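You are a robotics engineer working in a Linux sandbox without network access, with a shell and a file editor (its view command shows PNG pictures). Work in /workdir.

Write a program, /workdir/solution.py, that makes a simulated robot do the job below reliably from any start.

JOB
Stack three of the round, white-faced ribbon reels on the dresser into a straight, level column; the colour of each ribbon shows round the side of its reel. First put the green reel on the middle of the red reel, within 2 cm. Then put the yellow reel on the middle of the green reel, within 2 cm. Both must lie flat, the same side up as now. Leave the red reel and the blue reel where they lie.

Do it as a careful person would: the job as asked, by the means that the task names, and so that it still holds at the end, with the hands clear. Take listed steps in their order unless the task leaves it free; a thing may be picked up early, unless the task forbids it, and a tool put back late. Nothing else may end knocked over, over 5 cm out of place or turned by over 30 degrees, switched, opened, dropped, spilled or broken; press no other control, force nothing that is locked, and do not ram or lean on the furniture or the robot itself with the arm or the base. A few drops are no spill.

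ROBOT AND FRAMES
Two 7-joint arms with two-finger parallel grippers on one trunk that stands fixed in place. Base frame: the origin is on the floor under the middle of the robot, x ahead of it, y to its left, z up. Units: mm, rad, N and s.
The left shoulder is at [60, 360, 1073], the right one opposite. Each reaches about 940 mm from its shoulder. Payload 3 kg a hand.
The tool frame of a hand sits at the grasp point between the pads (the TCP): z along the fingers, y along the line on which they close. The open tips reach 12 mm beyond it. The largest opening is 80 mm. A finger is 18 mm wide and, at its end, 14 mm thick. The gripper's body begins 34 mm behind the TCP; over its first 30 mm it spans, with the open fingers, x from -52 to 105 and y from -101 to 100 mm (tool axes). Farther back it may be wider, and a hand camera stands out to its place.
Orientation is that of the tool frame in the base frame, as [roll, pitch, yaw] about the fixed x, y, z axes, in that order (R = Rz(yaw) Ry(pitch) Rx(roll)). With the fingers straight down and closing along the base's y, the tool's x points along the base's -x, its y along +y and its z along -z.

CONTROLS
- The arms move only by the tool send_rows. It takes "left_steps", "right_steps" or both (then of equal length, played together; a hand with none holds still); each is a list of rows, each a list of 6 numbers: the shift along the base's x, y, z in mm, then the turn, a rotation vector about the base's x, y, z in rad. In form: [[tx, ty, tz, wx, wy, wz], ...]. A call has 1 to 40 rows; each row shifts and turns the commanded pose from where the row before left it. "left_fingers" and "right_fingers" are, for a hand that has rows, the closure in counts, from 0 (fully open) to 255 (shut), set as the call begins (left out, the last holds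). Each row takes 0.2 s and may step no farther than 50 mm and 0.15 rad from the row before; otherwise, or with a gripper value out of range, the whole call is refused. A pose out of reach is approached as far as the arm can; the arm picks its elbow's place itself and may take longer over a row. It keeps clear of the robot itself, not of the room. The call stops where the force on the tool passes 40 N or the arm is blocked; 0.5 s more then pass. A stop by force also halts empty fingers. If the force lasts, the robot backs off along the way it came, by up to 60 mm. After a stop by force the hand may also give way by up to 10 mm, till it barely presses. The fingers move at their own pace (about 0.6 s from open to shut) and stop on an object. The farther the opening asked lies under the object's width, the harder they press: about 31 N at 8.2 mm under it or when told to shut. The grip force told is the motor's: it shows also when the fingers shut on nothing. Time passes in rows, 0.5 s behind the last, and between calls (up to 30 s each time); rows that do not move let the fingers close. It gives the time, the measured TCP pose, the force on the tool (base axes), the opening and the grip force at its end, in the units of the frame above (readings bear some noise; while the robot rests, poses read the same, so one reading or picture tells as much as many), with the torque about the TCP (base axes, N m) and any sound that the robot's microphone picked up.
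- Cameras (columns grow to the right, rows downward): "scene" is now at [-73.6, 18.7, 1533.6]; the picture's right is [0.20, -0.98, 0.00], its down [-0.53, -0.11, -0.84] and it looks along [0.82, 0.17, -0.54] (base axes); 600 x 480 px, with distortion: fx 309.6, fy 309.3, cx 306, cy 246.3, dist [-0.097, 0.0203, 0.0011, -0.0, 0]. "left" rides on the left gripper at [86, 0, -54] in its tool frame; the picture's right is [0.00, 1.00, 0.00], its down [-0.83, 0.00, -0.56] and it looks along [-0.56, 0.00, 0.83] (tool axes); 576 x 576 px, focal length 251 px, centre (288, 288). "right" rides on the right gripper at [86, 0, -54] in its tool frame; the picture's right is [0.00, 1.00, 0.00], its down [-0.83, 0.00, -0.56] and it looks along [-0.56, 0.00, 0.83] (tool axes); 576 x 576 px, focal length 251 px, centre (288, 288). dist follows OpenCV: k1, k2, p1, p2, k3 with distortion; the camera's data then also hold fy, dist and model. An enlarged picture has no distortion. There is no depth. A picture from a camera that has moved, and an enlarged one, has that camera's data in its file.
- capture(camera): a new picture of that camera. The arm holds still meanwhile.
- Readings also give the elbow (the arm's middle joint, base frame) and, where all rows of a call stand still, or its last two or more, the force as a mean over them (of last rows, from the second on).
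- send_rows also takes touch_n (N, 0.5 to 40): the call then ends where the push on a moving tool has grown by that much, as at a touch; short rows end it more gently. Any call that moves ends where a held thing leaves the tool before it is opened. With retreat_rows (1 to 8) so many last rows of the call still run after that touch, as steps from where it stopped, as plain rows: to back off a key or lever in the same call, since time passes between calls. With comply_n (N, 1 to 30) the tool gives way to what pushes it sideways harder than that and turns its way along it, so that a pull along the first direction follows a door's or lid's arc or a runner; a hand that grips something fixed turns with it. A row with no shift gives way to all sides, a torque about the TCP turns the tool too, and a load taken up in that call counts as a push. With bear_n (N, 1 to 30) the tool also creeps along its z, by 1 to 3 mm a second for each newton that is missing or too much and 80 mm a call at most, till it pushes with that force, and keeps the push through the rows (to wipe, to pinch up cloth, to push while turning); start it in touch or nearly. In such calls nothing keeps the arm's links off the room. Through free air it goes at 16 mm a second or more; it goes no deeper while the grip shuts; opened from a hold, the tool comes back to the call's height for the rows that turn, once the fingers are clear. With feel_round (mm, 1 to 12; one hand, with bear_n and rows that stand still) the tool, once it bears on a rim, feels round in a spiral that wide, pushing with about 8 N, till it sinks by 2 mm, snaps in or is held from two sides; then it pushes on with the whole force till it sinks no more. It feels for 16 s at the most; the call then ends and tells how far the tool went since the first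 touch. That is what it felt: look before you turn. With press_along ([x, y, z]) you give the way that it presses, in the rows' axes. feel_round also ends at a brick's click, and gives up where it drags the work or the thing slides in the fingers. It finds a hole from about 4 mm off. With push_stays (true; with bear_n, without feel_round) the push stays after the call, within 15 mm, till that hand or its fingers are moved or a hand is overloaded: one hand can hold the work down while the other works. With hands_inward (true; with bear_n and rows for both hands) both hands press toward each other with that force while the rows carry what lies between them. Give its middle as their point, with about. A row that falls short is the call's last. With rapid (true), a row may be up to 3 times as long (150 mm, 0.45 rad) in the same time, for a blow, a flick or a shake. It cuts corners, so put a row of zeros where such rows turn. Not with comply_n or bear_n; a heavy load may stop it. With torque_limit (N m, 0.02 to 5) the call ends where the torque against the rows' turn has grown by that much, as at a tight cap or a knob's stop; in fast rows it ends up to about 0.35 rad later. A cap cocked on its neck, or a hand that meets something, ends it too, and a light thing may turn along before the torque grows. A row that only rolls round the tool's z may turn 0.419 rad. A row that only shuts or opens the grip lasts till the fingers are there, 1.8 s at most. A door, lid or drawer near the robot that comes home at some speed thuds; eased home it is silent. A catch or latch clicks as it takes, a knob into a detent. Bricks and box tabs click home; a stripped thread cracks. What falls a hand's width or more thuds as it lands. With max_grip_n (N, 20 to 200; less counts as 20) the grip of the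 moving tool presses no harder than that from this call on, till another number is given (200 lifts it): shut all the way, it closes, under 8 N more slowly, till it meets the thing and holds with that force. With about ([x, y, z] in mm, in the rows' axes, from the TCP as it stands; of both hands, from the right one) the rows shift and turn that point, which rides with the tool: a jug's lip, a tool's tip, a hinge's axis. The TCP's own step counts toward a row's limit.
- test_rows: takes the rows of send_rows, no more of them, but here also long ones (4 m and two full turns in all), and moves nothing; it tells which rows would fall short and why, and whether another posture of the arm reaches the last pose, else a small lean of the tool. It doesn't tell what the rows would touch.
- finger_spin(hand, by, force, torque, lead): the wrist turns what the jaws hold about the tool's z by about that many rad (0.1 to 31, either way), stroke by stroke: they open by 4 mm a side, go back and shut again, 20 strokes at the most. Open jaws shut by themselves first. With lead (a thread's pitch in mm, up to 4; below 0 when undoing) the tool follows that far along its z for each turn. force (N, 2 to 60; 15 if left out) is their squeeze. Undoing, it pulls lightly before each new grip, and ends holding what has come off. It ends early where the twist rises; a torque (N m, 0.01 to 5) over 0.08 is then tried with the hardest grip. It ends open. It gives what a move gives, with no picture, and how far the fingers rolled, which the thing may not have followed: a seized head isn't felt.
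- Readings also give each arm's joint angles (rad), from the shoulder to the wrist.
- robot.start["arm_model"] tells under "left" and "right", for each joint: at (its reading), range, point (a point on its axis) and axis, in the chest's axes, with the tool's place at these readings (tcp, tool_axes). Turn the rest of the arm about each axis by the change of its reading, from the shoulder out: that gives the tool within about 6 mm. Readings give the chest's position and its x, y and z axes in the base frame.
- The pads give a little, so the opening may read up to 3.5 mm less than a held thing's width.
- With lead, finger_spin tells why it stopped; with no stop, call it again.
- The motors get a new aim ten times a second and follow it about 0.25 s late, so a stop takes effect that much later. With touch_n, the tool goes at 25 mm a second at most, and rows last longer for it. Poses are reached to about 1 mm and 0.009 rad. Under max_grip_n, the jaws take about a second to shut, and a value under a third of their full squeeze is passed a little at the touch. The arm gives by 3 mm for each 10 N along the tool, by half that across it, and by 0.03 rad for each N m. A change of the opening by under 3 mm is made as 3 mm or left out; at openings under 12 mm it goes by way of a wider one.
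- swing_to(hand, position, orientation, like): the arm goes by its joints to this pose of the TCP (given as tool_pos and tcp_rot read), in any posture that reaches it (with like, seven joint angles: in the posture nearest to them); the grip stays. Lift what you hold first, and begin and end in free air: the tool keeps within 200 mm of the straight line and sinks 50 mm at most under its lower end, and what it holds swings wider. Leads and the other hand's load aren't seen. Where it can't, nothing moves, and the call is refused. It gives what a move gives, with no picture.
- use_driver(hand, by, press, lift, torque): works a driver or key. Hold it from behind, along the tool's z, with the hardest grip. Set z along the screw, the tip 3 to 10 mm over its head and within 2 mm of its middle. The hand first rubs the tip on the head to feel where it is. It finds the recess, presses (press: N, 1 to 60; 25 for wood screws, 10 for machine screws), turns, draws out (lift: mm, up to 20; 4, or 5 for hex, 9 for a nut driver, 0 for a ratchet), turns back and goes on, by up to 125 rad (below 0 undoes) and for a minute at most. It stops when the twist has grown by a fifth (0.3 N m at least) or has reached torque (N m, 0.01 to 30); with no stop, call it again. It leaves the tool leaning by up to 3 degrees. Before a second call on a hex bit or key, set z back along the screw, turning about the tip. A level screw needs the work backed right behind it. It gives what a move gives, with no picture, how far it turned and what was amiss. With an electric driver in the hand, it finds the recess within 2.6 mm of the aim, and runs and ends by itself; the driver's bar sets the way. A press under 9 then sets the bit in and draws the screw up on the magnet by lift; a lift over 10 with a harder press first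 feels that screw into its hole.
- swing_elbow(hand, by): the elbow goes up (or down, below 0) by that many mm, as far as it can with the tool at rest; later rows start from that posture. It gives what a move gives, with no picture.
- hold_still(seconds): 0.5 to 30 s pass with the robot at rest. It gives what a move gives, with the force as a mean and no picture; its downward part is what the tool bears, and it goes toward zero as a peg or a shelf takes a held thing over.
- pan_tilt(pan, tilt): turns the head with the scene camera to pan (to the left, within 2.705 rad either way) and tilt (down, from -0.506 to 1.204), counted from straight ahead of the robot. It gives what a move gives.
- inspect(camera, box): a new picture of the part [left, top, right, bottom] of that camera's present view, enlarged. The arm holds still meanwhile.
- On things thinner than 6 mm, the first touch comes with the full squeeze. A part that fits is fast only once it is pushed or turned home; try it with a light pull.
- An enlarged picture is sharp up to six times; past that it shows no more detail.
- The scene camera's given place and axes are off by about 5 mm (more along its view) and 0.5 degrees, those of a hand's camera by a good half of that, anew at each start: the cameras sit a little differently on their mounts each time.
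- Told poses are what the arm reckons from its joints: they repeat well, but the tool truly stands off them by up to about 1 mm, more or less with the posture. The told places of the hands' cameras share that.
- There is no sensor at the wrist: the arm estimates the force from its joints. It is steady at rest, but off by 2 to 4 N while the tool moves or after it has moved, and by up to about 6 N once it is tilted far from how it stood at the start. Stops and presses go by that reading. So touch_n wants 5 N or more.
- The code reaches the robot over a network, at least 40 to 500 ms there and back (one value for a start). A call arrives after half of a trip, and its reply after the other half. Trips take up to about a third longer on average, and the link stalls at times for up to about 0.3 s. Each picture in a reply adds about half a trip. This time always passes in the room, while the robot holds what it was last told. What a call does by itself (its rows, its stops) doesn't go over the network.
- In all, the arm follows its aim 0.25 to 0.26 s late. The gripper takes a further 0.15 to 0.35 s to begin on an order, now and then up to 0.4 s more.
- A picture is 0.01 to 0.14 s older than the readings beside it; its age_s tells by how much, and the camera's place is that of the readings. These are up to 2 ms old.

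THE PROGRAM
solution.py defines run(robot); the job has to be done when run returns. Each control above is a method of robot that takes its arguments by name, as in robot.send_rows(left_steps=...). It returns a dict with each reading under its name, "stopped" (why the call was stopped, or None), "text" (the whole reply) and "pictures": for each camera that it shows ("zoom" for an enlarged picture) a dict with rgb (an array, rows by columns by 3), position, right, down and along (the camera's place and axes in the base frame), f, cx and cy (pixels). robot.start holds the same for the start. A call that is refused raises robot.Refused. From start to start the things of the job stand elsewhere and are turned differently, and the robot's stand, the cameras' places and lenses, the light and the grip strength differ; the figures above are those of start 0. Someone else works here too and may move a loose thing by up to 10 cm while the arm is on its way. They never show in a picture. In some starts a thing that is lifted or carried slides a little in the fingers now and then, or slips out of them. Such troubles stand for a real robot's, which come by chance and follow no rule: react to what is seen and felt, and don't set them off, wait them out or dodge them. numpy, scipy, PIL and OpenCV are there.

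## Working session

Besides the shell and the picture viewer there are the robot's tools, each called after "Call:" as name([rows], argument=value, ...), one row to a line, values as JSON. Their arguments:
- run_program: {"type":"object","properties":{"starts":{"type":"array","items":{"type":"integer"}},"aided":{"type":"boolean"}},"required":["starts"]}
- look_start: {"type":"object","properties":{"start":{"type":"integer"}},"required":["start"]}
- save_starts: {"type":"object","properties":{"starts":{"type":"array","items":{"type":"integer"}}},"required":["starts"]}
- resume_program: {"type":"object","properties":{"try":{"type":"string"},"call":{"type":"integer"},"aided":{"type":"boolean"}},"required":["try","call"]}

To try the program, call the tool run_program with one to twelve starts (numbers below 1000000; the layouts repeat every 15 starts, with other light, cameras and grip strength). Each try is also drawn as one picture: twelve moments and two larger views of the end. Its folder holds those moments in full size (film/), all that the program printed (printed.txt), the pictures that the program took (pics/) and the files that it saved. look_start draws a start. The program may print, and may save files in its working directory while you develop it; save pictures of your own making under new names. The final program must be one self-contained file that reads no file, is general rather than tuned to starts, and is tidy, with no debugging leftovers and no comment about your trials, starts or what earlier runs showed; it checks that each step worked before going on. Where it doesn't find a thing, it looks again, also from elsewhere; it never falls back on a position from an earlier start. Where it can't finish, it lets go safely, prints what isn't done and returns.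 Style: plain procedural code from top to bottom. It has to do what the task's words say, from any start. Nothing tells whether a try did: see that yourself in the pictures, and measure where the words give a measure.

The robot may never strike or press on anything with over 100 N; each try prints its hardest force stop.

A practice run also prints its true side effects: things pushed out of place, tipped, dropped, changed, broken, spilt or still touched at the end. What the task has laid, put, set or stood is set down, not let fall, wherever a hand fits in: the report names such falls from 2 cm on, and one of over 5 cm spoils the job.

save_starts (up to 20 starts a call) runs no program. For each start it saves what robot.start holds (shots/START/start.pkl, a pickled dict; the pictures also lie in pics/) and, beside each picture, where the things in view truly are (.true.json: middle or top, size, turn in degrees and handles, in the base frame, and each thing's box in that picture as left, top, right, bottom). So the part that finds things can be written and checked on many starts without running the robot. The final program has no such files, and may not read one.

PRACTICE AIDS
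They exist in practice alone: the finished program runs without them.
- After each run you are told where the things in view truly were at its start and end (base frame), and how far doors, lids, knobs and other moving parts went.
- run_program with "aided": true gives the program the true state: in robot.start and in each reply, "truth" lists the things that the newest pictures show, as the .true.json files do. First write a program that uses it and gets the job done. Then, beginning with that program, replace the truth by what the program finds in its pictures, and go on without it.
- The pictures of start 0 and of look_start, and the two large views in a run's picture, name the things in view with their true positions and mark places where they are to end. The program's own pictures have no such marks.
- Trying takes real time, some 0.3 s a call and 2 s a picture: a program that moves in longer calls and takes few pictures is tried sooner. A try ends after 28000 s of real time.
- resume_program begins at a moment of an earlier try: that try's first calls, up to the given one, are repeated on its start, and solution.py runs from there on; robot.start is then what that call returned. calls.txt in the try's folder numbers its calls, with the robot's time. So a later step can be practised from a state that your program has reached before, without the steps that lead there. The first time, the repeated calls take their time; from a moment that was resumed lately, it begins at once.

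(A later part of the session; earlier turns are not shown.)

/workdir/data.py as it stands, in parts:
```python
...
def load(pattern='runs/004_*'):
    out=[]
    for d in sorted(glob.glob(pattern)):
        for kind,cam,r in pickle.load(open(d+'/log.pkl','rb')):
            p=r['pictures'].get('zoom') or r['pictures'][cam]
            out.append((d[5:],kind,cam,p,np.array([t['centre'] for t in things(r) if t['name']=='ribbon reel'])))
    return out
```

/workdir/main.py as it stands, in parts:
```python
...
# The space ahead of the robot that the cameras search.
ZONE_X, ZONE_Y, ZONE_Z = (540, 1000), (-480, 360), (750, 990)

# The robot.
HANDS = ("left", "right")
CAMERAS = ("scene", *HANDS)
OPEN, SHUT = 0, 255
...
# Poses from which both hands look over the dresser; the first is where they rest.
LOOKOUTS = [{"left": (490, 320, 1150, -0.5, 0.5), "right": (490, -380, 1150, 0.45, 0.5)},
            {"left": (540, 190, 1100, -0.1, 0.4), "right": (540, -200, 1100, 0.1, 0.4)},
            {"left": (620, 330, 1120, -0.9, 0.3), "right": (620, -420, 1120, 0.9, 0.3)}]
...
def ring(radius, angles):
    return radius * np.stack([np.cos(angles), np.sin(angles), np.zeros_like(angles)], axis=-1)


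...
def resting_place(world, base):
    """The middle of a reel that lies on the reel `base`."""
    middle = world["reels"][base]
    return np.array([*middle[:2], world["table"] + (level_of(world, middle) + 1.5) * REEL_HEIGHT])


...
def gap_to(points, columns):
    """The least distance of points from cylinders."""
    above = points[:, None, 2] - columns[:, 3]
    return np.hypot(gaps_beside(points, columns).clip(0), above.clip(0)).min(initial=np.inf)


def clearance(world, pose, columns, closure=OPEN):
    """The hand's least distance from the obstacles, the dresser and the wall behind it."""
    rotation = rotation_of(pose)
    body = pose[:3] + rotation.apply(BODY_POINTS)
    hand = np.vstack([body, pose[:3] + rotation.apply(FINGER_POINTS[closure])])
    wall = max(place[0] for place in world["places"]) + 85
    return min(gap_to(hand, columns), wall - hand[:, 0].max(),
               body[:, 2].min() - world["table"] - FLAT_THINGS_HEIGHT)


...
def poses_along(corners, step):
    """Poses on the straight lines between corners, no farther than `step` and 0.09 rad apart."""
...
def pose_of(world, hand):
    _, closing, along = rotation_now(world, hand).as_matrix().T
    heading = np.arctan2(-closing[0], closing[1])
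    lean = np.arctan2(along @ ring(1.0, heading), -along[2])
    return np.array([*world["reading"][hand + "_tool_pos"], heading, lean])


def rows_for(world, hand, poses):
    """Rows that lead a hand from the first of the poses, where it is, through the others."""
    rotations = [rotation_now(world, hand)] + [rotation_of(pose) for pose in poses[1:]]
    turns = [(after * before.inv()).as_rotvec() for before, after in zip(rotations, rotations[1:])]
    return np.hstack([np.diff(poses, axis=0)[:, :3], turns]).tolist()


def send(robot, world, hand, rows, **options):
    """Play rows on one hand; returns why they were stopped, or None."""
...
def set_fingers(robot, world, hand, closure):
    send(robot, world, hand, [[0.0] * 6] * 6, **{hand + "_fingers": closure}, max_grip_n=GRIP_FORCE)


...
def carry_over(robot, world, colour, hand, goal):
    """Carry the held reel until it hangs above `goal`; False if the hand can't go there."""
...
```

Call:
run_program(starts=[0,1,7,8,10,13], aided=true)

```text
start 0: the program ran to its end; ended at 72 s after 61 calls; force stops 0; side effects: none; picture: runs/008_start0/film.png
truly, at the start (base frame, mm): ribbon reel middle [767.0, 254.0, 869.0], turned -31.0 degrees; ribbon reel middle [764.0, 140.0, 869.0], turned -140.0 degrees; ribbon reel middle [839.0, -32.0, 869.0], turned -34.0 degrees; spare gift tag middle [720.0, -145.0, 861.0], turned -10.0 degrees; spare gift tag middle [724.0, -148.0, 862.0], turned 0.0 degrees; spare gift tag middle [720.0, -15.0, 861.0], turned -10.0 degrees; spare gift tag middle [724.0, -18.0, 862.0], turned 0.0 degrees; spare gift tag middle [728.0, -21.0, 864.0], turned -5.0 degrees; spare gift tag middle [728.0, -151.0, 864.0], turned -5.0 degrees; ribbon reel middle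 [850.0, -155.0, 869.0], turned -90.0 degrees; pencil middle [883.0, 116.0, 949.0], turned -29.0 degrees; pen middle [886.0, 85.0, 935.0], turned 29.0 degrees; pen middle [909.0, 72.0, 935.0], turned 91.0 degrees; marker pen middle [913.0, 117.0, 931.0], turned 17.0 degrees
truly, at the end (base frame, mm): ribbon reel middle [764.0, 140.0, 887.0], turned -40.0 degrees; ribbon reel middle [765.0, 140.0, 869.0], turned -140.0 degrees; ribbon reel middle [764.0, 141.0, 905.0], turned -41.0 degrees; spare gift tag middle [728.0, -151.0, 864.0], turned -5.0 degrees; spare gift tag middle [724.0, -148.0, 862.0], turned 0.0 degrees; spare gift tag middle [720.0, -145.0, 861.0], turned -10.0 degrees
truly, parts that move: top left dresser drawer slides from 0 (shut) to 343 (open) mm: 0 at the start, 0 to 0 on the way, 0 at the end; second left dresser drawer slides from 0 (shut) to 343 (open) mm: 0 at the start, 0 to 0 on the way, 0 at the end
stack: the green reel, with the left hand
stack: the yellow reel, with the left hand
done: the green reel lies on the red one, 1 mm off its middle
done: the yellow reel lies on the green one, 1 mm off its middle

start 1: the program ran to its end; ended at 83 s after 61 calls; force stops 0; side effects: none; picture: runs/008_start1/film.png
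truly, at the start (base frame, mm): ribbon reel middle [778.0, 93.0, 869.0], turned -91.0 degrees; ribbon reel middle [660.0, 37.0, 869.0], turned -12.0 degrees; ribbon reel middle [861.0, -133.0, 869.0], turned 29.0 degrees; spare gift tag middle [761.0, -220.0, 861.0], turned -10.0 degrees; spare gift tag middle [765.0, -223.0, 862.0], turned 0.0 degrees; spare gift tag middle [769.0, -226.0, 864.0], turned -5.0 degrees; spare gift tag middle [761.0, -90.0, 861.0], turned -10.0 degrees; spare gift tag middle [765.0, -93.0, 862.0], turned 0.0 degrees; spare gift tag middle [769.0, -96.0, 864.0], turned -5.0 degrees; ribbon reel middle [891.0, -230.0, 869.0], turned -90.0 degrees; top right dresser drawer middle [761.0, -274.0, 735.0], slid to 0.0 (shut 0.0, open 343.0); pencil middle [883.0, 116.0, 949.0], turned -29.0 degrees; pen middle [886.0, 85.0, 935.0], turned 29.0 degrees
truly, at the end (base frame, mm): ribbon reel middle [658.0, 38.0, 887.0], turned -95.0 degrees; ribbon reel middle [660.0, 37.0, 869.0], turned -12.0 degrees; ribbon reel middle [660.0, 38.0, 905.0], turned 71.0 degrees; spare gift tag middle [761.0, -220.0, 861.0], turned -10.0 degrees; spare gift tag middle [765.0, -223.0, 862.0], turned 0.0 degrees; spare gift tag middle [769.0, -226.0, 864.0], turned -5.0 degrees
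truly, parts that move: top right dresser drawer slides from 0 (shut) to 343 (open) mm: 0 at the start, 0 to 0 on the way, 0 at the end; top left dresser drawer slides from 0 (shut) to 343 (open) mm: 0 at the start, 0 to 0 on the way, 0 at the end
stack: the green reel, with the left hand
stack: the yellow reel, with the right hand
done: the green reel lies on the red one, 2 mm off its middle
done: the yellow reel lies on the green one, 1 mm off its middle

start 7: the program ran to its end; ended at 85 s after 62 calls; force stops 0; side effects: none; picture: runs/008_start7/film.png
truly, at the start (base frame, mm): ribbon reel middle [826.0, 92.0, 869.0], turned -67.0 degrees; ribbon reel middle [807.0, -24.0, 869.0], turned -12.0 degrees; ribbon reel middle [915.0, -218.0, 869.0], turned -14.0 degrees; spare gift tag middle [770.0, -302.0, 861.0], turned -10.0 degrees; spare gift tag middle [774.0, -305.0, 862.0], turned 0.0 degrees; spare gift tag middle [778.0, -308.0, 864.0], turned -5.0 degrees; spare gift tag middle [770.0, -172.0, 861.0], turned -10.0 degrees; spare gift tag middle [774.0, -175.0, 862.0], turned 0.0 degrees; spare gift tag middle [778.0, -178.0, 864.0], turned -5.0 degrees
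truly, at the end (base frame, mm): ribbon reel middle [807.0, -24.0, 887.0], turned -75.0 degrees; ribbon reel middle [807.0, -24.0, 869.0], turned -12.0 degrees; ribbon reel middle [807.0, -25.0, 905.0], turned -23.0 degrees; spare gift tag middle [770.0, -302.0, 861.0], turned -10.0 degrees; spare gift tag middle [774.0, -305.0, 862.0], turned 0.0 degrees; spare gift tag middle [778.0, -308.0, 864.0], turned -5.0 degrees
truly, parts that move: top left dresser drawer slides from 0 (shut) to 343 (open) mm: 0 at the start, 0 to 0 on the way, 0 at the end; second left dresser drawer slides from 0 (shut) to 343 (open) mm: 0 at the start, 0 to 0 on the way, 0 at the end; top right dresser drawer slides from 0 (shut) to 343 (open) mm: 0 at the start, 0 to 0 on the way, 0 at the end
stack: the green reel, with the left hand
stack: the yellow reel, with the right hand
done: the green reel lies on the red one, 0 mm off its middle
done: the yellow reel lies on the green one, 0 mm off its middle

start 8: the program ran to its end; ended at 76 s after 61 calls; force stops 0; side effects: none; picture: runs/008_start8/film.png
truly, at the start (base frame, mm): ribbon reel middle [693.0, 176.0, 869.0], turned 89.0 degrees; ribbon reel middle [722.0, 88.0, 869.0], turned 111.0 degrees; ribbon reel middle [844.0, -128.0, 869.0], turned 84.0 degrees; spare gift tag middle [678.0, -159.0, 864.0], turned -5.0 degrees; spare gift tag middle [674.0, -156.0, 862.0], turned 0.0 degrees; spare gift tag middle [670.0, -153.0, 861.0], turned -10.0 degrees; spare gift tag middle [670.0, -283.0, 861.0], turned -10.0 degrees; spare gift tag middle [674.0, -286.0, 862.0], turned 0.0 degrees; spare gift tag middle [678.0, -289.0, 864.0], turned -5.0 degrees; pencil middle [833.0, 166.0, 949.0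], turned -29.0 degrees; ribbon reel middle [800.0, -293.0, 869.0], turned -90.0 degrees; pen middle [836.0, 135.0, 935.0], turned 29.0 degrees; marker pen middle [863.0, 167.0, 931.0], turned 17.0 degrees; pen middle [859.0, 122.0, 935.0], turned 91.0 degrees; pen pot middle [861.0, 150.0, 909.0], turned -90.0 degrees; top left dresser drawer middle [711.0, 144.0, 735.0], slid to 0.0 (shut 0.0, open 343.0)
truly, at the end (base frame, mm): ribbon reel middle [721.0, 89.0, 887.0], turned 91.0 degrees; ribbon reel middle [723.0, 88.0, 869.0], turned 111.0 degrees; ribbon reel middle [722.0, 91.0, 905.0], turned 100.0 degrees; spare gift tag middle [674.0, -286.0, 862.0], turned 0.0 degrees; spare gift tag middle [670.0, -283.0, 861.0], turned -10.0 degrees; spare gift tag middle [678.0, -289.0, 864.0], turned -5.0 degrees; spare gift tag middle [678.0, -159.0, 864.0], turned -5.0 degrees; spare gift tag middle [674.0, -156.0, 862.0], turned 0.0 degrees; spare gift tag middle [670.0, -153.0, 861.0], turned -10.0 degrees; pencil middle [833.0, 166.0, 949.0], turned -29.0 degrees; ribbon reel middle [800.0, -293.0, 869.0], turned -90.0 degrees; pen middle [836.0, 135.0, 935.0], turned 29.0 degrees
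truly, parts that move: top left dresser drawer slides from 0 (shut) to 343 (open) mm: 0 at the start, 0 to 0 on the way, 0 at the end; second left dresser drawer slides from 0 (shut) to 343 (open) mm: 0 at the start, 0 to 0 on the way, 0 at the end; top right dresser drawer slides from 0 (shut) to 343 (open) mm: 0 at the start, 0 to 0 on the way, 0 at the end
stack: the green reel, with the left hand
stack: the yellow reel, with the right hand
done: the green reel lies on the red one, 2 mm off its middle
done: the yellow reel lies on the green one, 2 mm off its middle

start 10: the program ran to its end; ended at 81 s after 75 calls; force stops 0; side effects: none; picture: runs/008_start10/film.png
truly, at the start (base frame, mm): ribbon reel middle [632.0, 246.0, 869.0], turned 17.0 degrees; ribbon reel middle [774.0, 166.0, 869.0], turned -48.0 degrees; ribbon reel middle [859.0, -64.0, 869.0], turned -30.0 degrees; spare gift tag middle [720.0, -179.0, 861.0], turned -10.0 degrees; spare gift tag middle [724.0, -182.0, 862.0], turned 0.0 degrees; spare gift tag middle [728.0, -185.0, 864.0], turned -5.0 degrees; spare gift tag middle [728.0, -55.0, 864.0], turned -5.0 degrees; spare gift tag middle [724.0, -52.0, 862.0], turned 0.0 degrees; spare gift tag middle [720.0, -49.0, 861.0], turned -10.0 degrees; ribbon reel middle [850.0, -189.0, 869.0], turned -90.0 degrees; pen middle [886.0, 85.0, 935.0], turned 29.0 degrees; pencil middle [883.0, 116.0, 949.0], turned -29.0 degrees; pen middle [909.0, 72.0, 935.0], turned 91.0 degrees; pencil middle [938.0, 84.0, 949.0], turned 150.0 degrees; top right dresser drawer middle [761.0, -274.0, 735.0], slid to 0.0 (shut 0.0, open 343.0); marker pen middle [913.0, 117.0, 931.0], turned 17.0 degrees
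truly, at the end (base frame, mm): ribbon reel middle [773.0, 166.0, 887.0], turned 17.0 degrees; ribbon reel middle [774.0, 166.0, 869.0], turned -48.0 degrees; ribbon reel middle [774.0, 166.0, 905.0], turned -13.0 degrees; spare gift tag middle [728.0, -185.0, 864.0], turned -5.0 degrees; spare gift tag middle [724.0, -182.0, 862.0], turned 0.0 degrees; spare gift tag middle [720.0, -179.0, 861.0], turned -10.0 degrees
truly, parts that move: top right dresser drawer slides from 0 (shut) to 343 (open) mm: 0 at the start, 0 to 0 on the way, 0 at the end; top left dresser drawer slides from 0 (shut) to 343 (open) mm: 0 at the start, 0 to 0 on the way, 0 at the end; second left dresser drawer slides from 0 (shut) to 343 (open) mm: 0 at the start, 0 to 0 on the way, 0 at the end
stack: the green reel, with the left hand
the green reel is not to be seen where it was
stack: the green reel, with the left hand
stack: the yellow reel, with the right hand
done: the green reel lies on the red one, 2 mm off its middle
done: the yellow reel lies on the green one, 2 mm off its middle

start 13: the program ran to its end; ended at 139 s after 96 calls; force stops 0; side effects: none; picture: runs/008_start13/film.png
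truly, at the start (base frame, mm): ribbon reel middle [833.0, 203.0, 869.0], turned -147.0 degrees; ribbon reel middle [650.0, 79.0, 869.0], turned -152.0 degrees; ribbon reel middle [862.0, -293.0, 869.0], turned -135.0 degrees; spare gift tag middle [720.0, -238.0, 861.0], turned -10.0 degrees; spare gift tag middle [724.0, -241.0, 862.0], turned 0.0 degrees; spare gift tag middle [728.0, -244.0, 864.0], turned -5.0 degrees; spare gift tag middle [720.0, -368.0, 861.0], turned -10.0 degrees; spare gift tag middle [724.0, -371.0, 862.0], turned 0.0 degrees; spare gift tag middle [728.0, -374.0, 864.0], turned -5.0 degrees; ribbon reel middle [850.0, -378.0, 869.0], turned -90.0 degrees; top right dresser drawer middle [761.0, -274.0, 735.0], slid to 0.0 (shut 0.0, open 343.0); pencil middle [883.0, 116.0, 949.0], turned -29.0 degrees; pen middle [886.0, 85.0, 935.0], turned 29.0 degrees; marker pen middle [913.0, 117.0, 931.0], turned 17.0 degrees; ruler middle [970.0, -150.0, 861.0], turned -88.0 degrees; pen middle [909.0, 72.0, 935.0], turned 91.0 degrees
truly, at the end (base frame, mm): ribbon reel middle [651.0, 79.0, 887.0], turned -159.0 degrees; ribbon reel middle [650.0, 79.0, 869.0], turned -152.0 degrees; ribbon reel middle [651.0, 80.0, 905.0], turned -110.0 degrees; spare gift tag middle [720.0, -368.0, 861.0], turned -10.0 degrees; spare gift tag middle [724.0, -371.0, 862.0], turned 0.0 degrees; spare gift tag middle [728.0, -374.0, 864.0], turned -5.0 degrees; spare gift tag middle [720.0, -238.0, 861.0], turned -10.0 degrees; spare gift tag middle [724.0, -241.0, 862.0], turned 0.0 degrees; spare gift tag middle [728.0, -244.0, 864.0], turned -5.0 degrees
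truly, parts that move: top right dresser drawer slides from 0 (shut) to 343 (open) mm: 0 at the start, 0 to 0 on the way, 0 at the end; top left dresser drawer slides from 0 (shut) to 343 (open) mm: 0 at the start, 0 to 0 on the way, 0 at the end; second left dresser drawer slides from 0 (shut) to 343 (open) mm: 0 at the start, 0 to 0 on the way, 0 at the end; second right dresser drawer slides from 0 (shut) to 343 (open) mm: 0 at the start, 0 to 0 on the way, 0 at the end; spray ink mister button slides from 0 (shut) to 5 (open) mm: -0 at the start, -0 to -0 on the way, -0 at the end
stack: the green reel, with the left hand
the green reel is not to be seen where it was
the left hand stopped in row 15 (left hand): the arm was blocked; the commanded pose is now the measured one
stack: the green reel, with the left hand
the left hand stopped in row 13 (left hand): the arm was blocked; the commanded pose is now the measured one
stack: the yellow reel, with the right hand
the right hand stopped in row 16 (right hand): the held thing left the tool; the commanded pose is now the measured one
stack: the yellow reel, with the right hand
done: the green reel lies on the red one, 0 mm off its middle
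done: the yellow reel lies on the green one, 1 mm off its middle
```

```bash
cd /workdir && cut -c1-300 runs/008_start13/trace.txt | sed 's/the commanded pose.*//'
```

```text
2 3.9 left 8 [-54.2, 135.9, 10.5] {} -> [489.2, 320.2, 1149.1] F [-0.3, 0.0, 1.6] w 79.9 0.1 elb [-58.0, 419.1, 1372.0] None []
2 3.9 right 8 [-106.2, -153.0, 85.8] {} -> [489.7, -380.2, 1149.8] F [-0.4, 1.0, -2.6] w 79.9 0.0 elb [-64.1, -403.9, 1372.0] None []
4 inspect scene [([833.0, 203.0, 869.0], 0), ([650.0, 79.0, 869.0], 0), ([862.0, -293.0, 869.0], 0)]
   # look_over_dresser ({'red': [653.4, 82.4, 867.5], 'yellow': [866.6, -291.0, 865.0], 'green': [834.3, 206.1, 867.1], 'blue': [854.9, -377.3, 863.9]}, 'tilt', {}, 'pot', None, 'table', np.float64(857.0844972044349), 'missing', [])
   # next_move ('stack', 'green', 'left', [-11.2, 18.0], ())
12 14.0 left 15 [329.1, -110.9, -214.3] {} -> [818.7, 209.6, 936.1] F [-0.7, -1.4, 0.8] w 79.9 0.1 elb [316.0, 281.9, 1261.0] None []
14 inspect left [([735.0, 222.0, 869.0], 0), ([650.0, 79.0, 869.0], 0), ([862.0, -293.0, 869.0], 0)]
   # look_closely {'green': None}
15 16.2 left 2 [0.0, 0.0, 20.0] {} -> [818.5, 209.6, 955.4] F [-1.5, -1.2, 0.0] w 79.9 0.1 elb [310.1, 282.1, 1268.0] None []
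16 20.4 left 15 [-328.5, 110.4, 194.6] {} -> [490.2, 320.0, 1150.4] F [-1.6, -0.6, 0.7] w 79.9 0.2 elb [-58.0, 423.2, 1371.0] stopped in row 15 (left hand): the arm was blocked; 
   # look_over_dresser ({'red': [653.4, 82.3, 867.5], 'yellow': [866.8, -291.0, 865.0], 'green': [737.3, 225.4, 867.7], 'blue': [854.7, -377.2, 863.9]}, 'tilt', {}, 'pot', array([912.       , 100.       , 857.0844972]), 'table', np.float64(857.0844972044349), 'missing', [])
   # next_move ('stack', 'green', 'left', [-11.2, 18.0], ())
26 30.2 left 13 [231.2, -91.4, -215.0] {} -> [721.5, 228.3, 935.7] F [-0.8, 0.3, 1.4] w 79.9 0.1 elb [255.0, 297.1, 1327.1] None []
   # look_closely {'green': [739.7, 225.1, 864.8]}
29 32.9 left 5 [17.0, -2.9, -35.9] {} -> [739.0, 226.3, 899.7] F [-0.8, -2.2, 0.7] w 79.9 0.0 elb [281.1, 290.0, 1303.0] None []
30 36.4 left 24 [0.0, 0.0, -42.4] {'touch_n': 6} -> [738.9, 226.0, 875.1] F [-1.1, 0.1, 1.9] w 79.9 0.1 elb [291.0, 288.0, 1291.9] stopped in row 13 (left hand): the force on the tool changed by as much as was asked; 
31 37.4 left 1 [-0.4, -0.6, 2.5] {} -> [738.8, 225.9, 877.3] F [0.2, -0.6, 0.6] w 79.9 0.0 elb [290.0, 288.0, 1293.1] None []
32 39.8 left 6 [0.0, 0.0, 0.0] {'left_fingers': 255, 'max_grip_n': 22} -> [738.8, 225.3, 877.2] F [0.2, 0.0, 0.4] w 58.3 24.2 elb [290.0, 288.0, 1293.1] None []
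33 41.5 left 4 [-0.3, 0.1, 18.4] {} -> [738.2, 225.7, 895.7] F [-0.1, 0.6, -0.5] w 58.3 23.8 elb [282.0, 290.0, 1302.1] None []
34 44.9 left 13 [-86.0, -142.9, 17.9] {} -> [651.3, 83.0, 913.4] F [-0.2, 0.3, -1.1] w 58.3 24.2 elb [236.0, 263.0, 1330.9] None []
36 inspect left [([649.0, 84.0, 906.0], 0), ([650.0, 79.0, 869.0], 0), ([862.0, -293.0, 869.0], 0)]
   # look_closely {'green': [651.7, 85.9, 902.7], 'red': [653.2, 81.3, 866.2]}
37 46.9 left 1 [1.5, -4.6, 0.0] {} -> [653.8, 78.5, 913.7] F [-0.6, -0.1, 0.3] w 58.3 23.8 elb [236.8, 260.1, 1329.1] None []
38 50.5 left 18 [0.0, 0.0, -28.1] {'touch_n': 6} -> [653.3, 78.0, 895.0] F [-1.7, -0.7, 1.2] w 58.3 23.8 elb [245.0, 255.9, 1321.0] stopped in row 14 (left hand): the force on the tool changed by as much as was asked; 
39 52.9 left 6 [0.0, 0.0, 0.0] {'left_fingers': 0, 'max_grip_n': 22} -> [653.3, 78.0, 895.0] F [-1.4, -0.5, 0.8] w 79.9 0.1 elb [245.0, 255.9, 1321.0] None []
40 54.7 left 5 [0.0, 0.0, 50.9] {} -> [652.5, 77.7, 945.9] F [-1.5, -0.4, 0.2] w 79.9 0.1 elb [222.8, 268.0, 1339.8] None []
41 59.2 left 13 [-162.5, 242.3, 204.1] {} -> [493.1, 318.5, 1147.7] F [-1.8, 0.4, 1.2] w 79.9 0.0 elb [-55.1, 412.8, 1373.9] stopped in row 13 (left hand): the arm was blocked; 
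43 inspect scene [([651.0, 79.0, 887.0], 0), ([650.0, 79.0, 869.0], 0), ([862.0, -293.0, 869.0], 0)]
   # look_over_dresser ({'red': [653.4, 82.3, 867.6], 'yellow': [866.8, -291.0, 865.0], 'green': [654.1, 82.3, 885.7], 'blue': [855.3, -377.3, 863.8]}, 'tilt', {}, 'pot', array([908.       , 100.       , 857.0844972]), 'table', np.float64(860.9061688550837), 'missing', [])
   # next_move ('stack', 'yellow', 'right', [44.9, 18.0], ())
51 70.1 right 17 [365.1, 77.3, -216.9] {} -> [854.7, -302.6, 931.4] F [0.4, 1.1, -2.4] w 79.9 0.1 elb [347.9, -320.0, 1221.9] None []
53 inspect right [([651.0, 79.0, 887.0], 0), ([650.0, 79.0, 869.0], 0), ([862.0, -293.0, 869.0], 0), ([850.0, -378.0, 869.0], 0)]
   # look_closely {'yellow': [860.8, -292.0, 866.4]}
54 72.7 right 4 [5.2, 9.8, -27.8] {} -> [859.9, -293.3, 904.4] F [-0.5, 1.0, -2.1] w 79.9 0.1 elb [356.0, -317.0, 1203.0] None []
55 76.7 right 25 [0.0, 0.0, -43.3] {'touch_n': 6} -> [860.1, -292.9, 875.0] F [-0.4, 2.5, 1.9] w 79.9 0.0 elb [362.0, -312.8, 1189.1] stopped in row 16 (right hand): the force on the tool changed by as much as was asked; 
56 77.7 right 1 [-0.2, 0.1, 2.5] {} -> [859.8, -292.9, 876.7] F [-0.4, 1.6, -1.2] w 79.9 0.0 elb [360.1, -312.0, 1192.1] None []
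57 80.2 right 6 [0.0, 0.0, 0.0] {'right_fingers': 255, 'max_grip_n': 22} -> [859.8, -292.8, 876.9] F [-0.3, 1.6, -1.0] w 58.9 24.2 elb [360.1, -312.0, 1192.1] None []
58 81.9 right 4 [0.1, -0.0, 18.6] {} -> [859.7, -293.0, 895.9] F [2.4, -0.2, -2.6] w 58.9 24.3 elb [357.9, -314.2, 1200.1] None []
59 85.8 right 29 [-206.6, 374.5, 35.6] {} -> [752.3, -98.1, 914.7] F [-0.7, 0.8, -1.1] w 17.3 0.0 elb [283.1, -232.9, 1274.0] stopped in row 16 (right hand): the held thing left the tool; 
60 87.3 right 3 [0.0, 0.0, 31.1] {} -> [751.8, -97.5, 946.0] F [1.2, -0.1, -2.5] w 0.0 19.4 elb [275.0, -236.9, 1285.9] None []
61 90.1 right 6 [0.0, 0.0, 0.0] {'right_fingers': 0, 'max_grip_n': 22} -> [752.0, -98.0, 946.1] F [0.2, -0.4, -1.9] w 79.9 0.0 elb [275.1, -238.1, 1285.8] None []
62 94.4 right 17 [-262.0, -282.0, 203.9] {} -> [488.8, -379.6, 1149.5] F [0.0, 0.7, -1.6] w 79.9 0.0 elb [-65.9, -443.9, 1362.0] None []
64 inspect scene [([651.0, 79.0, 887.0], 0), ([650.0, 79.0, 869.0], 0), ([775.0, -135.0, 869.0], 0)]
   # look_over_dresser ({'red': [653.4, 82.4, 867.7], 'yellow': [778.1, -131.0, 865.9], 'green': [653.8, 82.5, 885.9], 'blue': [855.1, -377.0, 864.1]}, 'tilt', {}, 'pot', array([912.        , 100.        , 860.90616886]), 'table', np.float64(860.8061688550837), 'missing', [])
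   # next_move ('stack', 'yellow', 'right', [17.7, 18.0], ())
72 105.2 right 17 [273.8, 243.7, -215.9] {} -> [763.5, -136.4, 933.5] F [-0.4, 0.2, 0.0] w 79.9 0.1 elb [281.9, -248.0, 1285.2] None []
74 inspect right [([651.0, 79.0, 887.0], 0), ([650.0, 79.0, 869.0], 0), ([775.0, -135.0, 869.0], 0), ([850.0, -378.0, 869.0], 0)]
   # look_closely {'yellow': [774.2, -133.1, 867.2]}
75 107.8 right 4 [9.5, 2.9, -30.0] {} -> [772.5, -133.2, 903.6] F [2.2, 0.6, -1.0] w 79.9 0.0 elb [294.0, -238.9, 1266.0] None []
76 111.5 right 24 [0.0, 0.0, -42.6] {'touch_n': 6} -> [773.1, -133.6, 875.2] F [-2.2, 1.3, -0.8] w 79.9 0.1 elb [303.0, -236.1, 1252.0] stopped in row 15 (right hand): the force on the tool changed by as much as was asked; 
77 112.5 right 1 [-0.1, 0.1, 2.5] {} -> [773.2, -133.7, 877.2] F [-1.0, 0.8, -2.1] w 79.9 0.0 elb [303.2, -236.9, 1252.9] None []
78 114.9 right 6 [0.0, 0.0, 0.0] {'right_fingers': 255, 'max_grip_n': 22} -> [773.1, -133.7, 877.0] F [-1.1, 0.9, -2.1] w 58.6 23.7 elb [303.2, -236.9, 1252.9] None []
79 116.5 right 4 [-0.1, 0.2, 18.7] {} -> [773.0, -133.6, 896.2] F [0.1, 1.4, -1.8] w 58.6 24.1 elb [297.0, -239.1, 1262.1] None []
80 120.8 right 17 [-120.2, 215.4, 35.5] {} -> [653.1, 81.7, 931.7] F [0.9, 0.6, -2.8] w 58.6 24.3 elb [241.0, -191.0, 1286.0] None []
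82 inspect right [([651.0, 79.0, 887.0], 0), ([650.0, 79.0, 869.0], 0), ([654.0, 83.0, 924.0], 0)]
   # look_closely {'yellow': [652.1, 83.6, 923.0], 'green': [649.4, 79.9, 885.1]}
83 122.9 right 1 [-2.8, -3.7, 0.0] {} -> [650.4, 78.7, 931.7] F [0.2, 2.9, -2.7] w 58.6 24.0 elb [239.0, -193.0, 1288.9] None []
84 126.3 right 18 [0.0, 0.0, -28.0] {'touch_n': 6} -> [650.6, 78.7, 912.9] F [0.9, 0.1, 0.0] w 58.6 24.4 elb [243.1, -186.1, 1279.8] stopped in row 13 (right hand): the force on the tool changed by as much as was asked; 
85 128.7 right 6 [0.0, 0.0, 0.0] {'right_fingers': 0, 'max_grip_n': 22} -> [650.1, 78.7, 912.9] F [1.0, 0.7, -1.1] w 79.7 0.2 elb [242.1, -186.1, 1281.0] None []
86 130.1 right 3 [0.0, 0.0, 33.1] {} -> [650.0, 78.5, 945.5] F [0.9, 1.0, -3.3] w 79.7 0.0 elb [233.8, -193.9, 1294.2] None []
87 134.7 right 19 [-160.0, -458.5, 204.5] {} -> [489.8, -380.5, 1150.7] F [0.8, 2.2, -2.9] w 79.7 0.0 elb [-64.1, -461.0, 1358.1] None []
89 inspect scene [([651.0, 79.0, 887.0], 0), ([650.0, 79.0, 869.0], 0), ([651.0, 80.0, 905.0], 0)]
   # look_over_dresser ({'red': [653.6, 82.4, 867.7], 'yellow': [654.5, 83.9, 904.4], 'green': [654.0, 82.5, 885.9], 'blue': [855.1, -377.1, 864.0]}, 'tilt', {}, 'pot', array([916.        , 104.        , 860.80616886]), 'table', np.float64(861.0061688550837), 'missing', [])
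```

View /workdir/runs/008_start13/film.png

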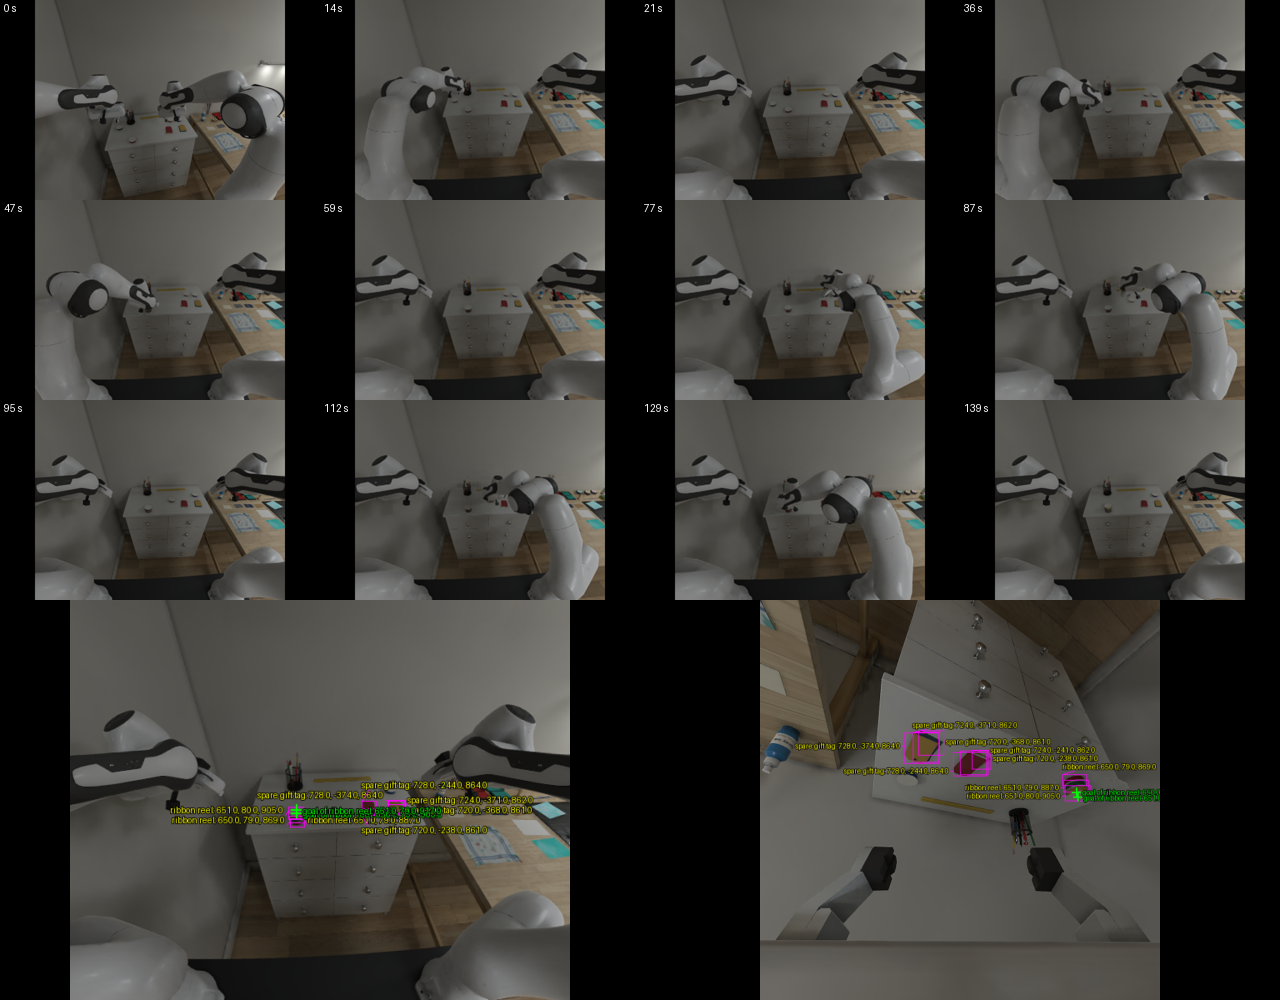

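```bash
cd /workdir && cat runs/008_start13/calls.txt | sed -n 1,20p | cut -c1-200; grep -h "left.*-> \[4[89]" runs/008_*/trace.txt | sed 's/.*->//' | cut -c1-150; cat main.py > solution.py; cat >> solution.py <<'EOF'

def run(robot):
    world={"reading":robot.start}
    np.set_printoptions(precision=2,suppress=True)
    for k in ('left','right'):
        print(k,[j['range'] for j in robot.start['arm_model'][k]['joints']] if 'arm_model' in robot.start and 'joints' in robot.start['arm_model'][k] else robot.start.get('arm_model',{}).get(k))
    poses=poses_along([pose_of(world,'left'),np.array(LOOKOUTS[0]['left'],float)],30.)
    for a in poses[1:]:
        st=send(robot,world,'left',rows_for(world,'left',[pose_of(world,'left'),a]))
        r=world['reading'];print(r['left_tool_pos'],r['left_elbow'],r['left_joint angles'],r['left_wrist_force'],st)
    print(r['text'])
    robot.pan_tilt(pan=1.5,tilt=0.5);robot.capture(camera='scene')
    robot.pan_tilt(pan=2.2,tilt=0.5);robot.capture(camera='scene')
EOF
```

```text
1 1.3 s pan_tilt
2 3.9 s send_rows
3 4.2 s capture
4 4.6 s inspect
5 5.0 s inspect
6 5.5 s capture
7 6.0 s inspect
8 6.4 s inspect
9 6.9 s capture
10 7.3 s inspect
11 7.8 s inspect
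12 14.0 s send_rows
13 14.3 s capture
14 14.8 s inspect
15 16.2 s send_rows
16 20.4 s send_rows
17 20.8 s capture
18 21.3 s inspect
19 21.7 s inspect
20 22.2 s capture
 [489.9, 319.8, 1150.4] F [-0.6, -0.1, -1.3] w 80.0 0.1 elb [-59.9, 395.8, 1375.1] None []
 [490.0, 319.5, 1149.1] F [-0.3, -0.5, -1.1] w 79.8 0.1 elb [-60.1, 390.1, 1375.0] None []
 [490.1, 320.4, 1149.3] F [0.7, 0.2, -1.3] w 79.8 0.1 elb [-61.8, 343.1, 1376.0] None []
 [490.2, 320.0, 1149.4] F [1.4, -1.0, 0.3] w 80.2 0.0 elb [-57.9, 408.8, 1373.0] None []
 [490.9, 319.2, 1150.3] F [0.6, -0.5, -0.9] w 79.4 0.2 elb [-58.0, 409.2, 1373.9] None []
 [490.0, 320.0, 1150.2] F [1.6, -0.2, 0.5] w 80.0 0.0 elb [-59.0, 404.0, 1374.1] None []
 [489.2, 319.8, 1150.2] F [0.3, 0.6, -1.2] w 80.0 0.1 elb [-59.9, 400.8, 1373.9] None []
 [489.8, 320.3, 1150.2] F [1.0, -1.6, 0.2] w 79.8 0.1 elb [-61.1, 388.0, 1375.0] None []
 [489.2, 320.2, 1149.1] F [-0.3, 0.0, 1.6] w 79.9 0.1 elb [-58.0, 419.1, 1372.0] None []
 [490.2, 320.0, 1150.4] F [-1.6, -0.6, 0.7] w 79.9 0.2 elb [-58.0, 423.2, 1371.0] stopped in row 15 (left hand): the arm was blocked; the commanded po
 [493.1, 318.5, 1147.7] F [-1.8, 0.4, 1.2] w 79.9 0.0 elb [-55.1, 412.8, 1373.9] stopped in row 13 (left hand): the arm was blocked; the commanded pos
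 [490.9, 309.6, 1147.7] F [0.5, 0.8, 2.6] w 80.0 0.0 elb [-52.1, 413.0, 1375.0] stopped in row 8 (left hand): the arm was blocked (forearm on somethin
 [489.8, 319.6, 1149.7] F [0.3, 0.7, 0.8] w 80.0 0.0 elb [-58.0, 419.0, 1372.0] None []
 [488.6, 319.3, 1150.1] F [-0.5, -0.7, 2.8] w 79.7 0.2 elb [-60.2, 419.0, 1371.0] None []
 [489.9, 320.0, 1150.5] F [-0.8, 0.2, 0.9] w 79.9 0.1 elb [-59.0, 409.9, 1373.0] None []
 [489.8, 319.8, 1150.0] F [-0.5, -0.7, 0.4] w 79.9 0.0 elb [-56.9, 423.9, 1370.8] None []
```

Call:
resume_program(try="008_start13", call=15)

```text
start 13: the program ran to its end; ended at 39 s after 18 calls; force stops 0; side effects: none; picture: runs/009_start13/film.png
truly, at the start (base frame, mm): ribbon reel middle [833.0, 203.0, 869.0], turned -147.0 degrees; ribbon reel middle [650.0, 79.0, 869.0], turned -152.0 degrees; ribbon reel middle [862.0, -293.0, 869.0], turned -135.0 degrees; spare gift tag middle [720.0, -238.0, 861.0], turned -10.0 degrees; spare gift tag middle [724.0, -241.0, 862.0], turned 0.0 degrees; spare gift tag middle [728.0, -244.0, 864.0], turned -5.0 degrees; spare gift tag middle [720.0, -368.0, 861.0], turned -10.0 degrees; spare gift tag middle [724.0, -371.0, 862.0], turned 0.0 degrees; spare gift tag middle [728.0, -374.0, 864.0], turned -5.0 degrees; ribbon reel middle [850.0, -378.0, 869.0], turned -90.0 degrees; top right dresser drawer middle [761.0, -274.0, 735.0], slid to 0.0 (shut 0.0, open 343.0); pencil middle [883.0, 116.0, 949.0], turned -29.0 degrees; pen middle [886.0, 85.0, 935.0], turned 29.0 degrees; marker pen middle [913.0, 117.0, 931.0], turned 17.0 degrees; ruler middle [970.0, -150.0, 861.0], turned -88.0 degrees; pen middle [909.0, 72.0, 935.0], turned 91.0 degrees
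truly, at the end (base frame, mm): ribbon reel middle [735.0, 222.0, 869.0], turned -146.0 degrees; ribbon reel middle [650.0, 79.0, 869.0], turned -152.0 degrees; ribbon reel middle [862.0, -293.0, 869.0], turned -135.0 degrees; spare gift tag middle [720.0, -368.0, 861.0], turned -10.0 degrees; spare gift tag middle [724.0, -371.0, 862.0], turned 0.0 degrees; spare gift tag middle [728.0, -374.0, 864.0], turned -5.0 degrees; spare gift tag middle [720.0, -238.0, 861.0], turned -10.0 degrees; spare gift tag middle [724.0, -241.0, 862.0], turned 0.0 degrees; spare gift tag middle [728.0, -244.0, 864.0], turned -5.0 degrees
truly, parts that move: top right dresser drawer slides from 0 (shut) to 343 (open) mm: 0 at the start, 0 to 0 on the way, 0 at the end; top left dresser drawer slides from 0 (shut) to 343 (open) mm: 0 at the start, 0 to 0 on the way, 0 at the end
 -1.0]]}
[794.4, 217.7, 968.4] [290.0, 289.0, 1294.1] [0.37, 0.576, -0.209, 1.634, 0.201, 0.618, -0.148] [0.9, -1.4, -1.7] None
[771.7, 225.4, 984.7] [269.1, 296.9, 1316.2] [0.372, 0.482, -0.208, 1.745, 0.194, 0.592, -0.18] [-0.7, -0.7, 2.1] None
[747.8, 232.9, 996.9] [247.0, 305.0, 1335.1] [0.374, 0.389, -0.206, 1.861, 0.187, 0.553, -0.211] [-0.6, -0.9, 1.5] None
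[725.2, 241.1, 1011.5] [225.1, 314.0, 1351.0] [0.367, 0.3, -0.201, 1.957, 0.188, 0.536, -0.243] [-1.0, 0.5, 0.9] None
[701.5, 248.2, 1024.5] [201.2, 324.0, 1365.2] [0.363, 0.208, -0.199, 2.054, 0.182, 0.511, -0.274] [-0.6, -1.7, -0.4] None
[677.9, 257.7, 1039.1] [175.0, 334.9, 1378.1] [0.353, 0.115, -0.195, 2.145, 0.188, 0.501, -0.319] [0.1, -0.6, 0.4] None
[653.8, 264.9, 1052.9] [149.0, 345.0, 1387.1] [0.351, 0.024, -0.199, 2.224, 0.164, 0.503, -0.316] [-0.2, -1.0, -0.9] None
[630.4, 272.2, 1066.6] [122.0, 354.8, 1394.1] [0.346, -0.066, -0.199, 2.3, 0.159, 0.503, -0.354] [-0.7, 0.2, -0.1] None
[607.9, 281.0, 1080.1] [93.9, 366.0, 1398.1] [0.342, -0.157, -0.208, 2.368, 0.173, 0.515, -0.4] [-0.4, -0.5, 0.5] None
[583.5, 289.2, 1094.6] [63.0, 381.1, 1399.0] [0.377, -0.262, -0.255, 2.438, 0.12, 0.529, -0.387] [-1.0, -0.3, 1.3] None
[560.5, 296.1, 1108.6] [34.1, 392.0, 1396.9] [0.36, -0.36, -0.25, 2.492, 0.094, 0.562, -0.393] [-0.5, 0.3, 0.7] None
[537.1, 304.6, 1121.1] [4.1, 404.1, 1391.9] [0.358, -0.457, -0.265, 2.545, 0.096, 0.599, -0.438] [-1.4, 0.1, 0.4] None
[513.3, 311.6, 1137.6] [-28.1, 411.9, 1383.0] [0.332, -0.562, -0.251, 2.59, 0.072, 0.641, -0.435] [-0.3, -0.6, 0.8] None
[489.4, 320.2, 1149.6] [-58.0, 420.9, 1371.0] [0.319, -0.661, -0.262, 2.63, 0.063, 0.698, -0.463] [-0.8, -1.3, 1.1] None
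time_s: 33.3
left_tool_pos: [489.4, 320.2, 1149.6]
left_tcp_rot: [-3.14, 0.501, 2.645]
left_wrist_force: [-0.8, -1.3, 1.1]
left_torque: [0.16, 0.02, 0.17]
left_width: 79.9
left_grip_force: 0.0
left_joint angles: [0.319, -0.661, -0.262, 2.63, 0.063, 0.698, -0.463]
left_elbow: [-58.0, 420.9, 1371.0]
right_tool_pos: [489.7, -379.4, 1149.7]
right_tcp_rot: [3.136, 0.497, -2.691]
right_wrist_force: [-0.1, 2.3, -1.5]
right_torque: [-0.13, 0.05, -0.21]
right_width: 79.9
right_grip_force: 0.0
right_joint angles: [0.176, -0.654, -0.267, 2.615, 0.126, 0.733, -0.6]
right_elbow: [-63.0, -403.9, 1372.0]
left joints allow a turn about the tool's z of: [4.014, -3.142]
chest position: [-0.1, 0.1, 1073.0]
chest axes: [[1.0, 0.0001, 0.0001], [-0.0001, 1.0, -0.0001], [-0.0001, 0.0001, 1.0]]
head pan, tilt: [-0.051, 0.681]
```

```bash
cd /workdir; grep -H "blocked" runs/008_*/trace.txt runs/007_*/trace.txt | cut -c1-400; ls runs/009_start13/pics; python - <<'EOF'
import cv2,glob,numpy as np,pickle
f=sorted(glob.glob('/workdir/runs/009_start13/pics/*scene.png'))[-2:]
cv2.imwrite('/workdir/m.png',np.clip(1.6*np.hstack([cv2.imread(x) for x in f]),0,255).astype('u1'))
s=pickle.load(open('/workdir/shots/13/start.pkl','rb'))
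print(s['arm_model']['left'])
EOF
```

```text
runs/008_start13/trace.txt:16 20.4 left 15 [-328.5, 110.4, 194.6] {} -> [490.2, 320.0, 1150.4] F [-1.6, -0.6, 0.7] w 79.9 0.2 elb [-58.0, 423.2, 1371.0] stopped in row 15 (left hand): the arm was blocked; the commanded pose is now the measured one []
runs/008_start13/trace.txt:41 59.2 left 13 [-162.5, 242.3, 204.1] {} -> [493.1, 318.5, 1147.7] F [-1.8, 0.4, 1.2] w 79.9 0.0 elb [-55.1, 412.8, 1373.9] stopped in row 13 (left hand): the arm was blocked; the commanded pose is now the measured one []
runs/008_start7/trace.txt:2 4.5 left 8 [-11.0, 183.3, 19.1] {} -> [490.9, 309.6, 1147.7] F [0.5, 0.8, 2.6] w 80.0 0.0 elb [-52.1, 413.0, 1375.0] stopped in row 8 (left hand): the arm was blocked (forearm on something outside); the commanded pose is now the measured one []
runs/008_start7/trace.txt:2 4.5 right 8 [22.2, -100.5, -0.5] {} -> [488.9, -374.3, 1149.2] F [0.0, -0.3, -0.6] w 80.0 0.1 elb [-62.0, -404.2, 1372.9] stopped in row 8 (left hand): the arm was blocked (forearm on something outside); the commanded pose is now the measured one []
038_scene.json
038_scene.png
040_scene.json
040_scene.png
{'at': [0.25883, -0.1419, 0.08517, 2.05425, 0.01065, 1.22644, 0.33947], 'range': [[-2.86234, 2.86234], [-1.72788, 1.72788], [-2.86234, 2.86234], [0.10472, 3.03687], [-2.86234, 2.86234], [-0.57596, 3.12414], [-3.64774, 2.07694]], 'point': [[60.0, 360.0, 0.0], [60.0, 360.0, 0.0], [16.8, 371.4, 312.8], [93.7, 343.8, 324.4], [460.6, 213.4, 273.3], [460.6, 213.4, 273.3], [543.9, 184.2, 166.5]], 'axis': [[0.0, 0.0, -1.0], [0.2559, 0.9667, 0.0], [0.1366, -0.0362, -0.99], [0.3363, 0.9417, 0.012], [-0.8885, 0.3131, 0.3355], [0.333, 0.9429, 0.0019], [-0.0026, -0.0011, 1.0]], 'slides': [False, False, False, False, False, False, False], 'tcp': [544.2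, 184.3, 66.5], 'tool_axes': [[-1.0, -0.0001, -0.0026], [-0.0001, 1.0, 0.0011], [0.0026, 0.0011, -1.0]]}
```

View /workdir/m.png

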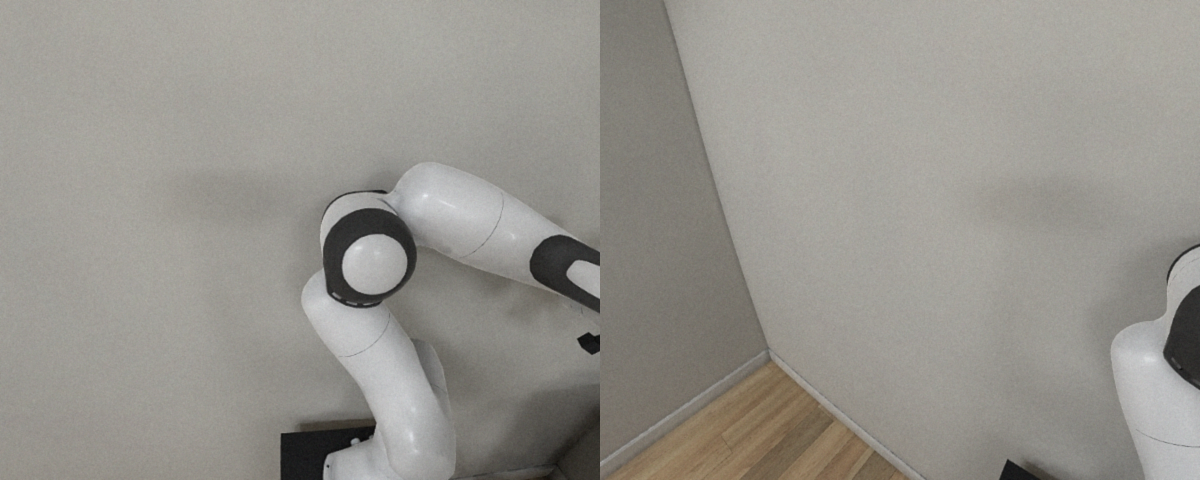

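```bash
cd /workdir && python - <<'EOF'
s=open('main.py').read()
old=s[s.index('LOOKOUTS = ['):s.index('LEANS = ')]
s=s.replace(old,'''LOOKOUTS = [{"left": (570, 240, 1150, -0.25, 0.3), "right": (540, -340, 1150, 0.4, 0.35)},
            {"left": (580, 130, 1080, 0.0, 0.25), "right": (580, -190, 1080, 0.1, 0.25)},
            {"left": (660, 250, 1120, -0.7, 0.2), "right": (640, -400, 1120, 0.9, 0.25)}]
''')
s=s.replace('''    wall = max(place[0] for place in world["places"]) + 85
    return min(gap_to(hand, columns), wall - hand[:, 0].max(),
''','''    back_wall = max(place[0] for place in world["places"]) + WALL_MARGIN
    return min(gap_to(hand, columns), back_wall - hand[:, 0].max(), ZONE_Y[1] + WALL_MARGIN - hand[:, 1].max(),
''')
s=s.replace("the dresser and the wall behind it.","the dresser and the walls.")
s=s.replace('''(-480, 360), (750, 990)
''','''(-480, 360), (750, 990)
# How far a hand may go behind the things on the dresser, or to the left of that space.
WALL_MARGIN = 85.0
''')
open('main.py','w').write(s)
EOF
cat > sabot.py <<'EOF'

# ---- dev: drop each reel once beside its base
_put_on = put_on
_done = set()
def put_on(robot, world, colour, hand, base):
    if colour in _done or colour not in SABOTAGE: return _put_on(robot, world, colour, hand, base)
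    _done.add(colour)
    rng = np.random.default_rng(int(abs(world['reels']['red'].sum()) * 1000))
    way = world['reels'][colour] - world['reels'][base]
    ang = np.arctan2(way[1], way[0]) + rng.uniform(-0.5, 0.5); r = rng.uniform(31, 54)
    print('DEV drop', colour, round(r), round(np.degrees(ang)))
    carry_over(robot, world, colour, hand, resting_place(world, base) + ring(r, np.array(ang)))
    set_fingers(robot, world, hand, OPEN)
EOF
(cat main.py devfoot.py sabot.py; echo 'SABOTAGE=("green","yellow")') > solution.py
cat > tr.sh <<'EOF'
#!/bin/bash
cut -c1-330 $1/trace.txt | sed 's/the commanded pose.*//; s/np.float64//; s/ None \[\]//; s/the force on the tool changed by as much as was asked/TOUCH/' | grep -v -E "^[0-9]+ [0-9.]+ (left|right) [0-9]+ \[[^]]*\] \{\} ->.*[0-9]\]$"
EOF
chmod +x tr.sh
```

```text
(no output)
```

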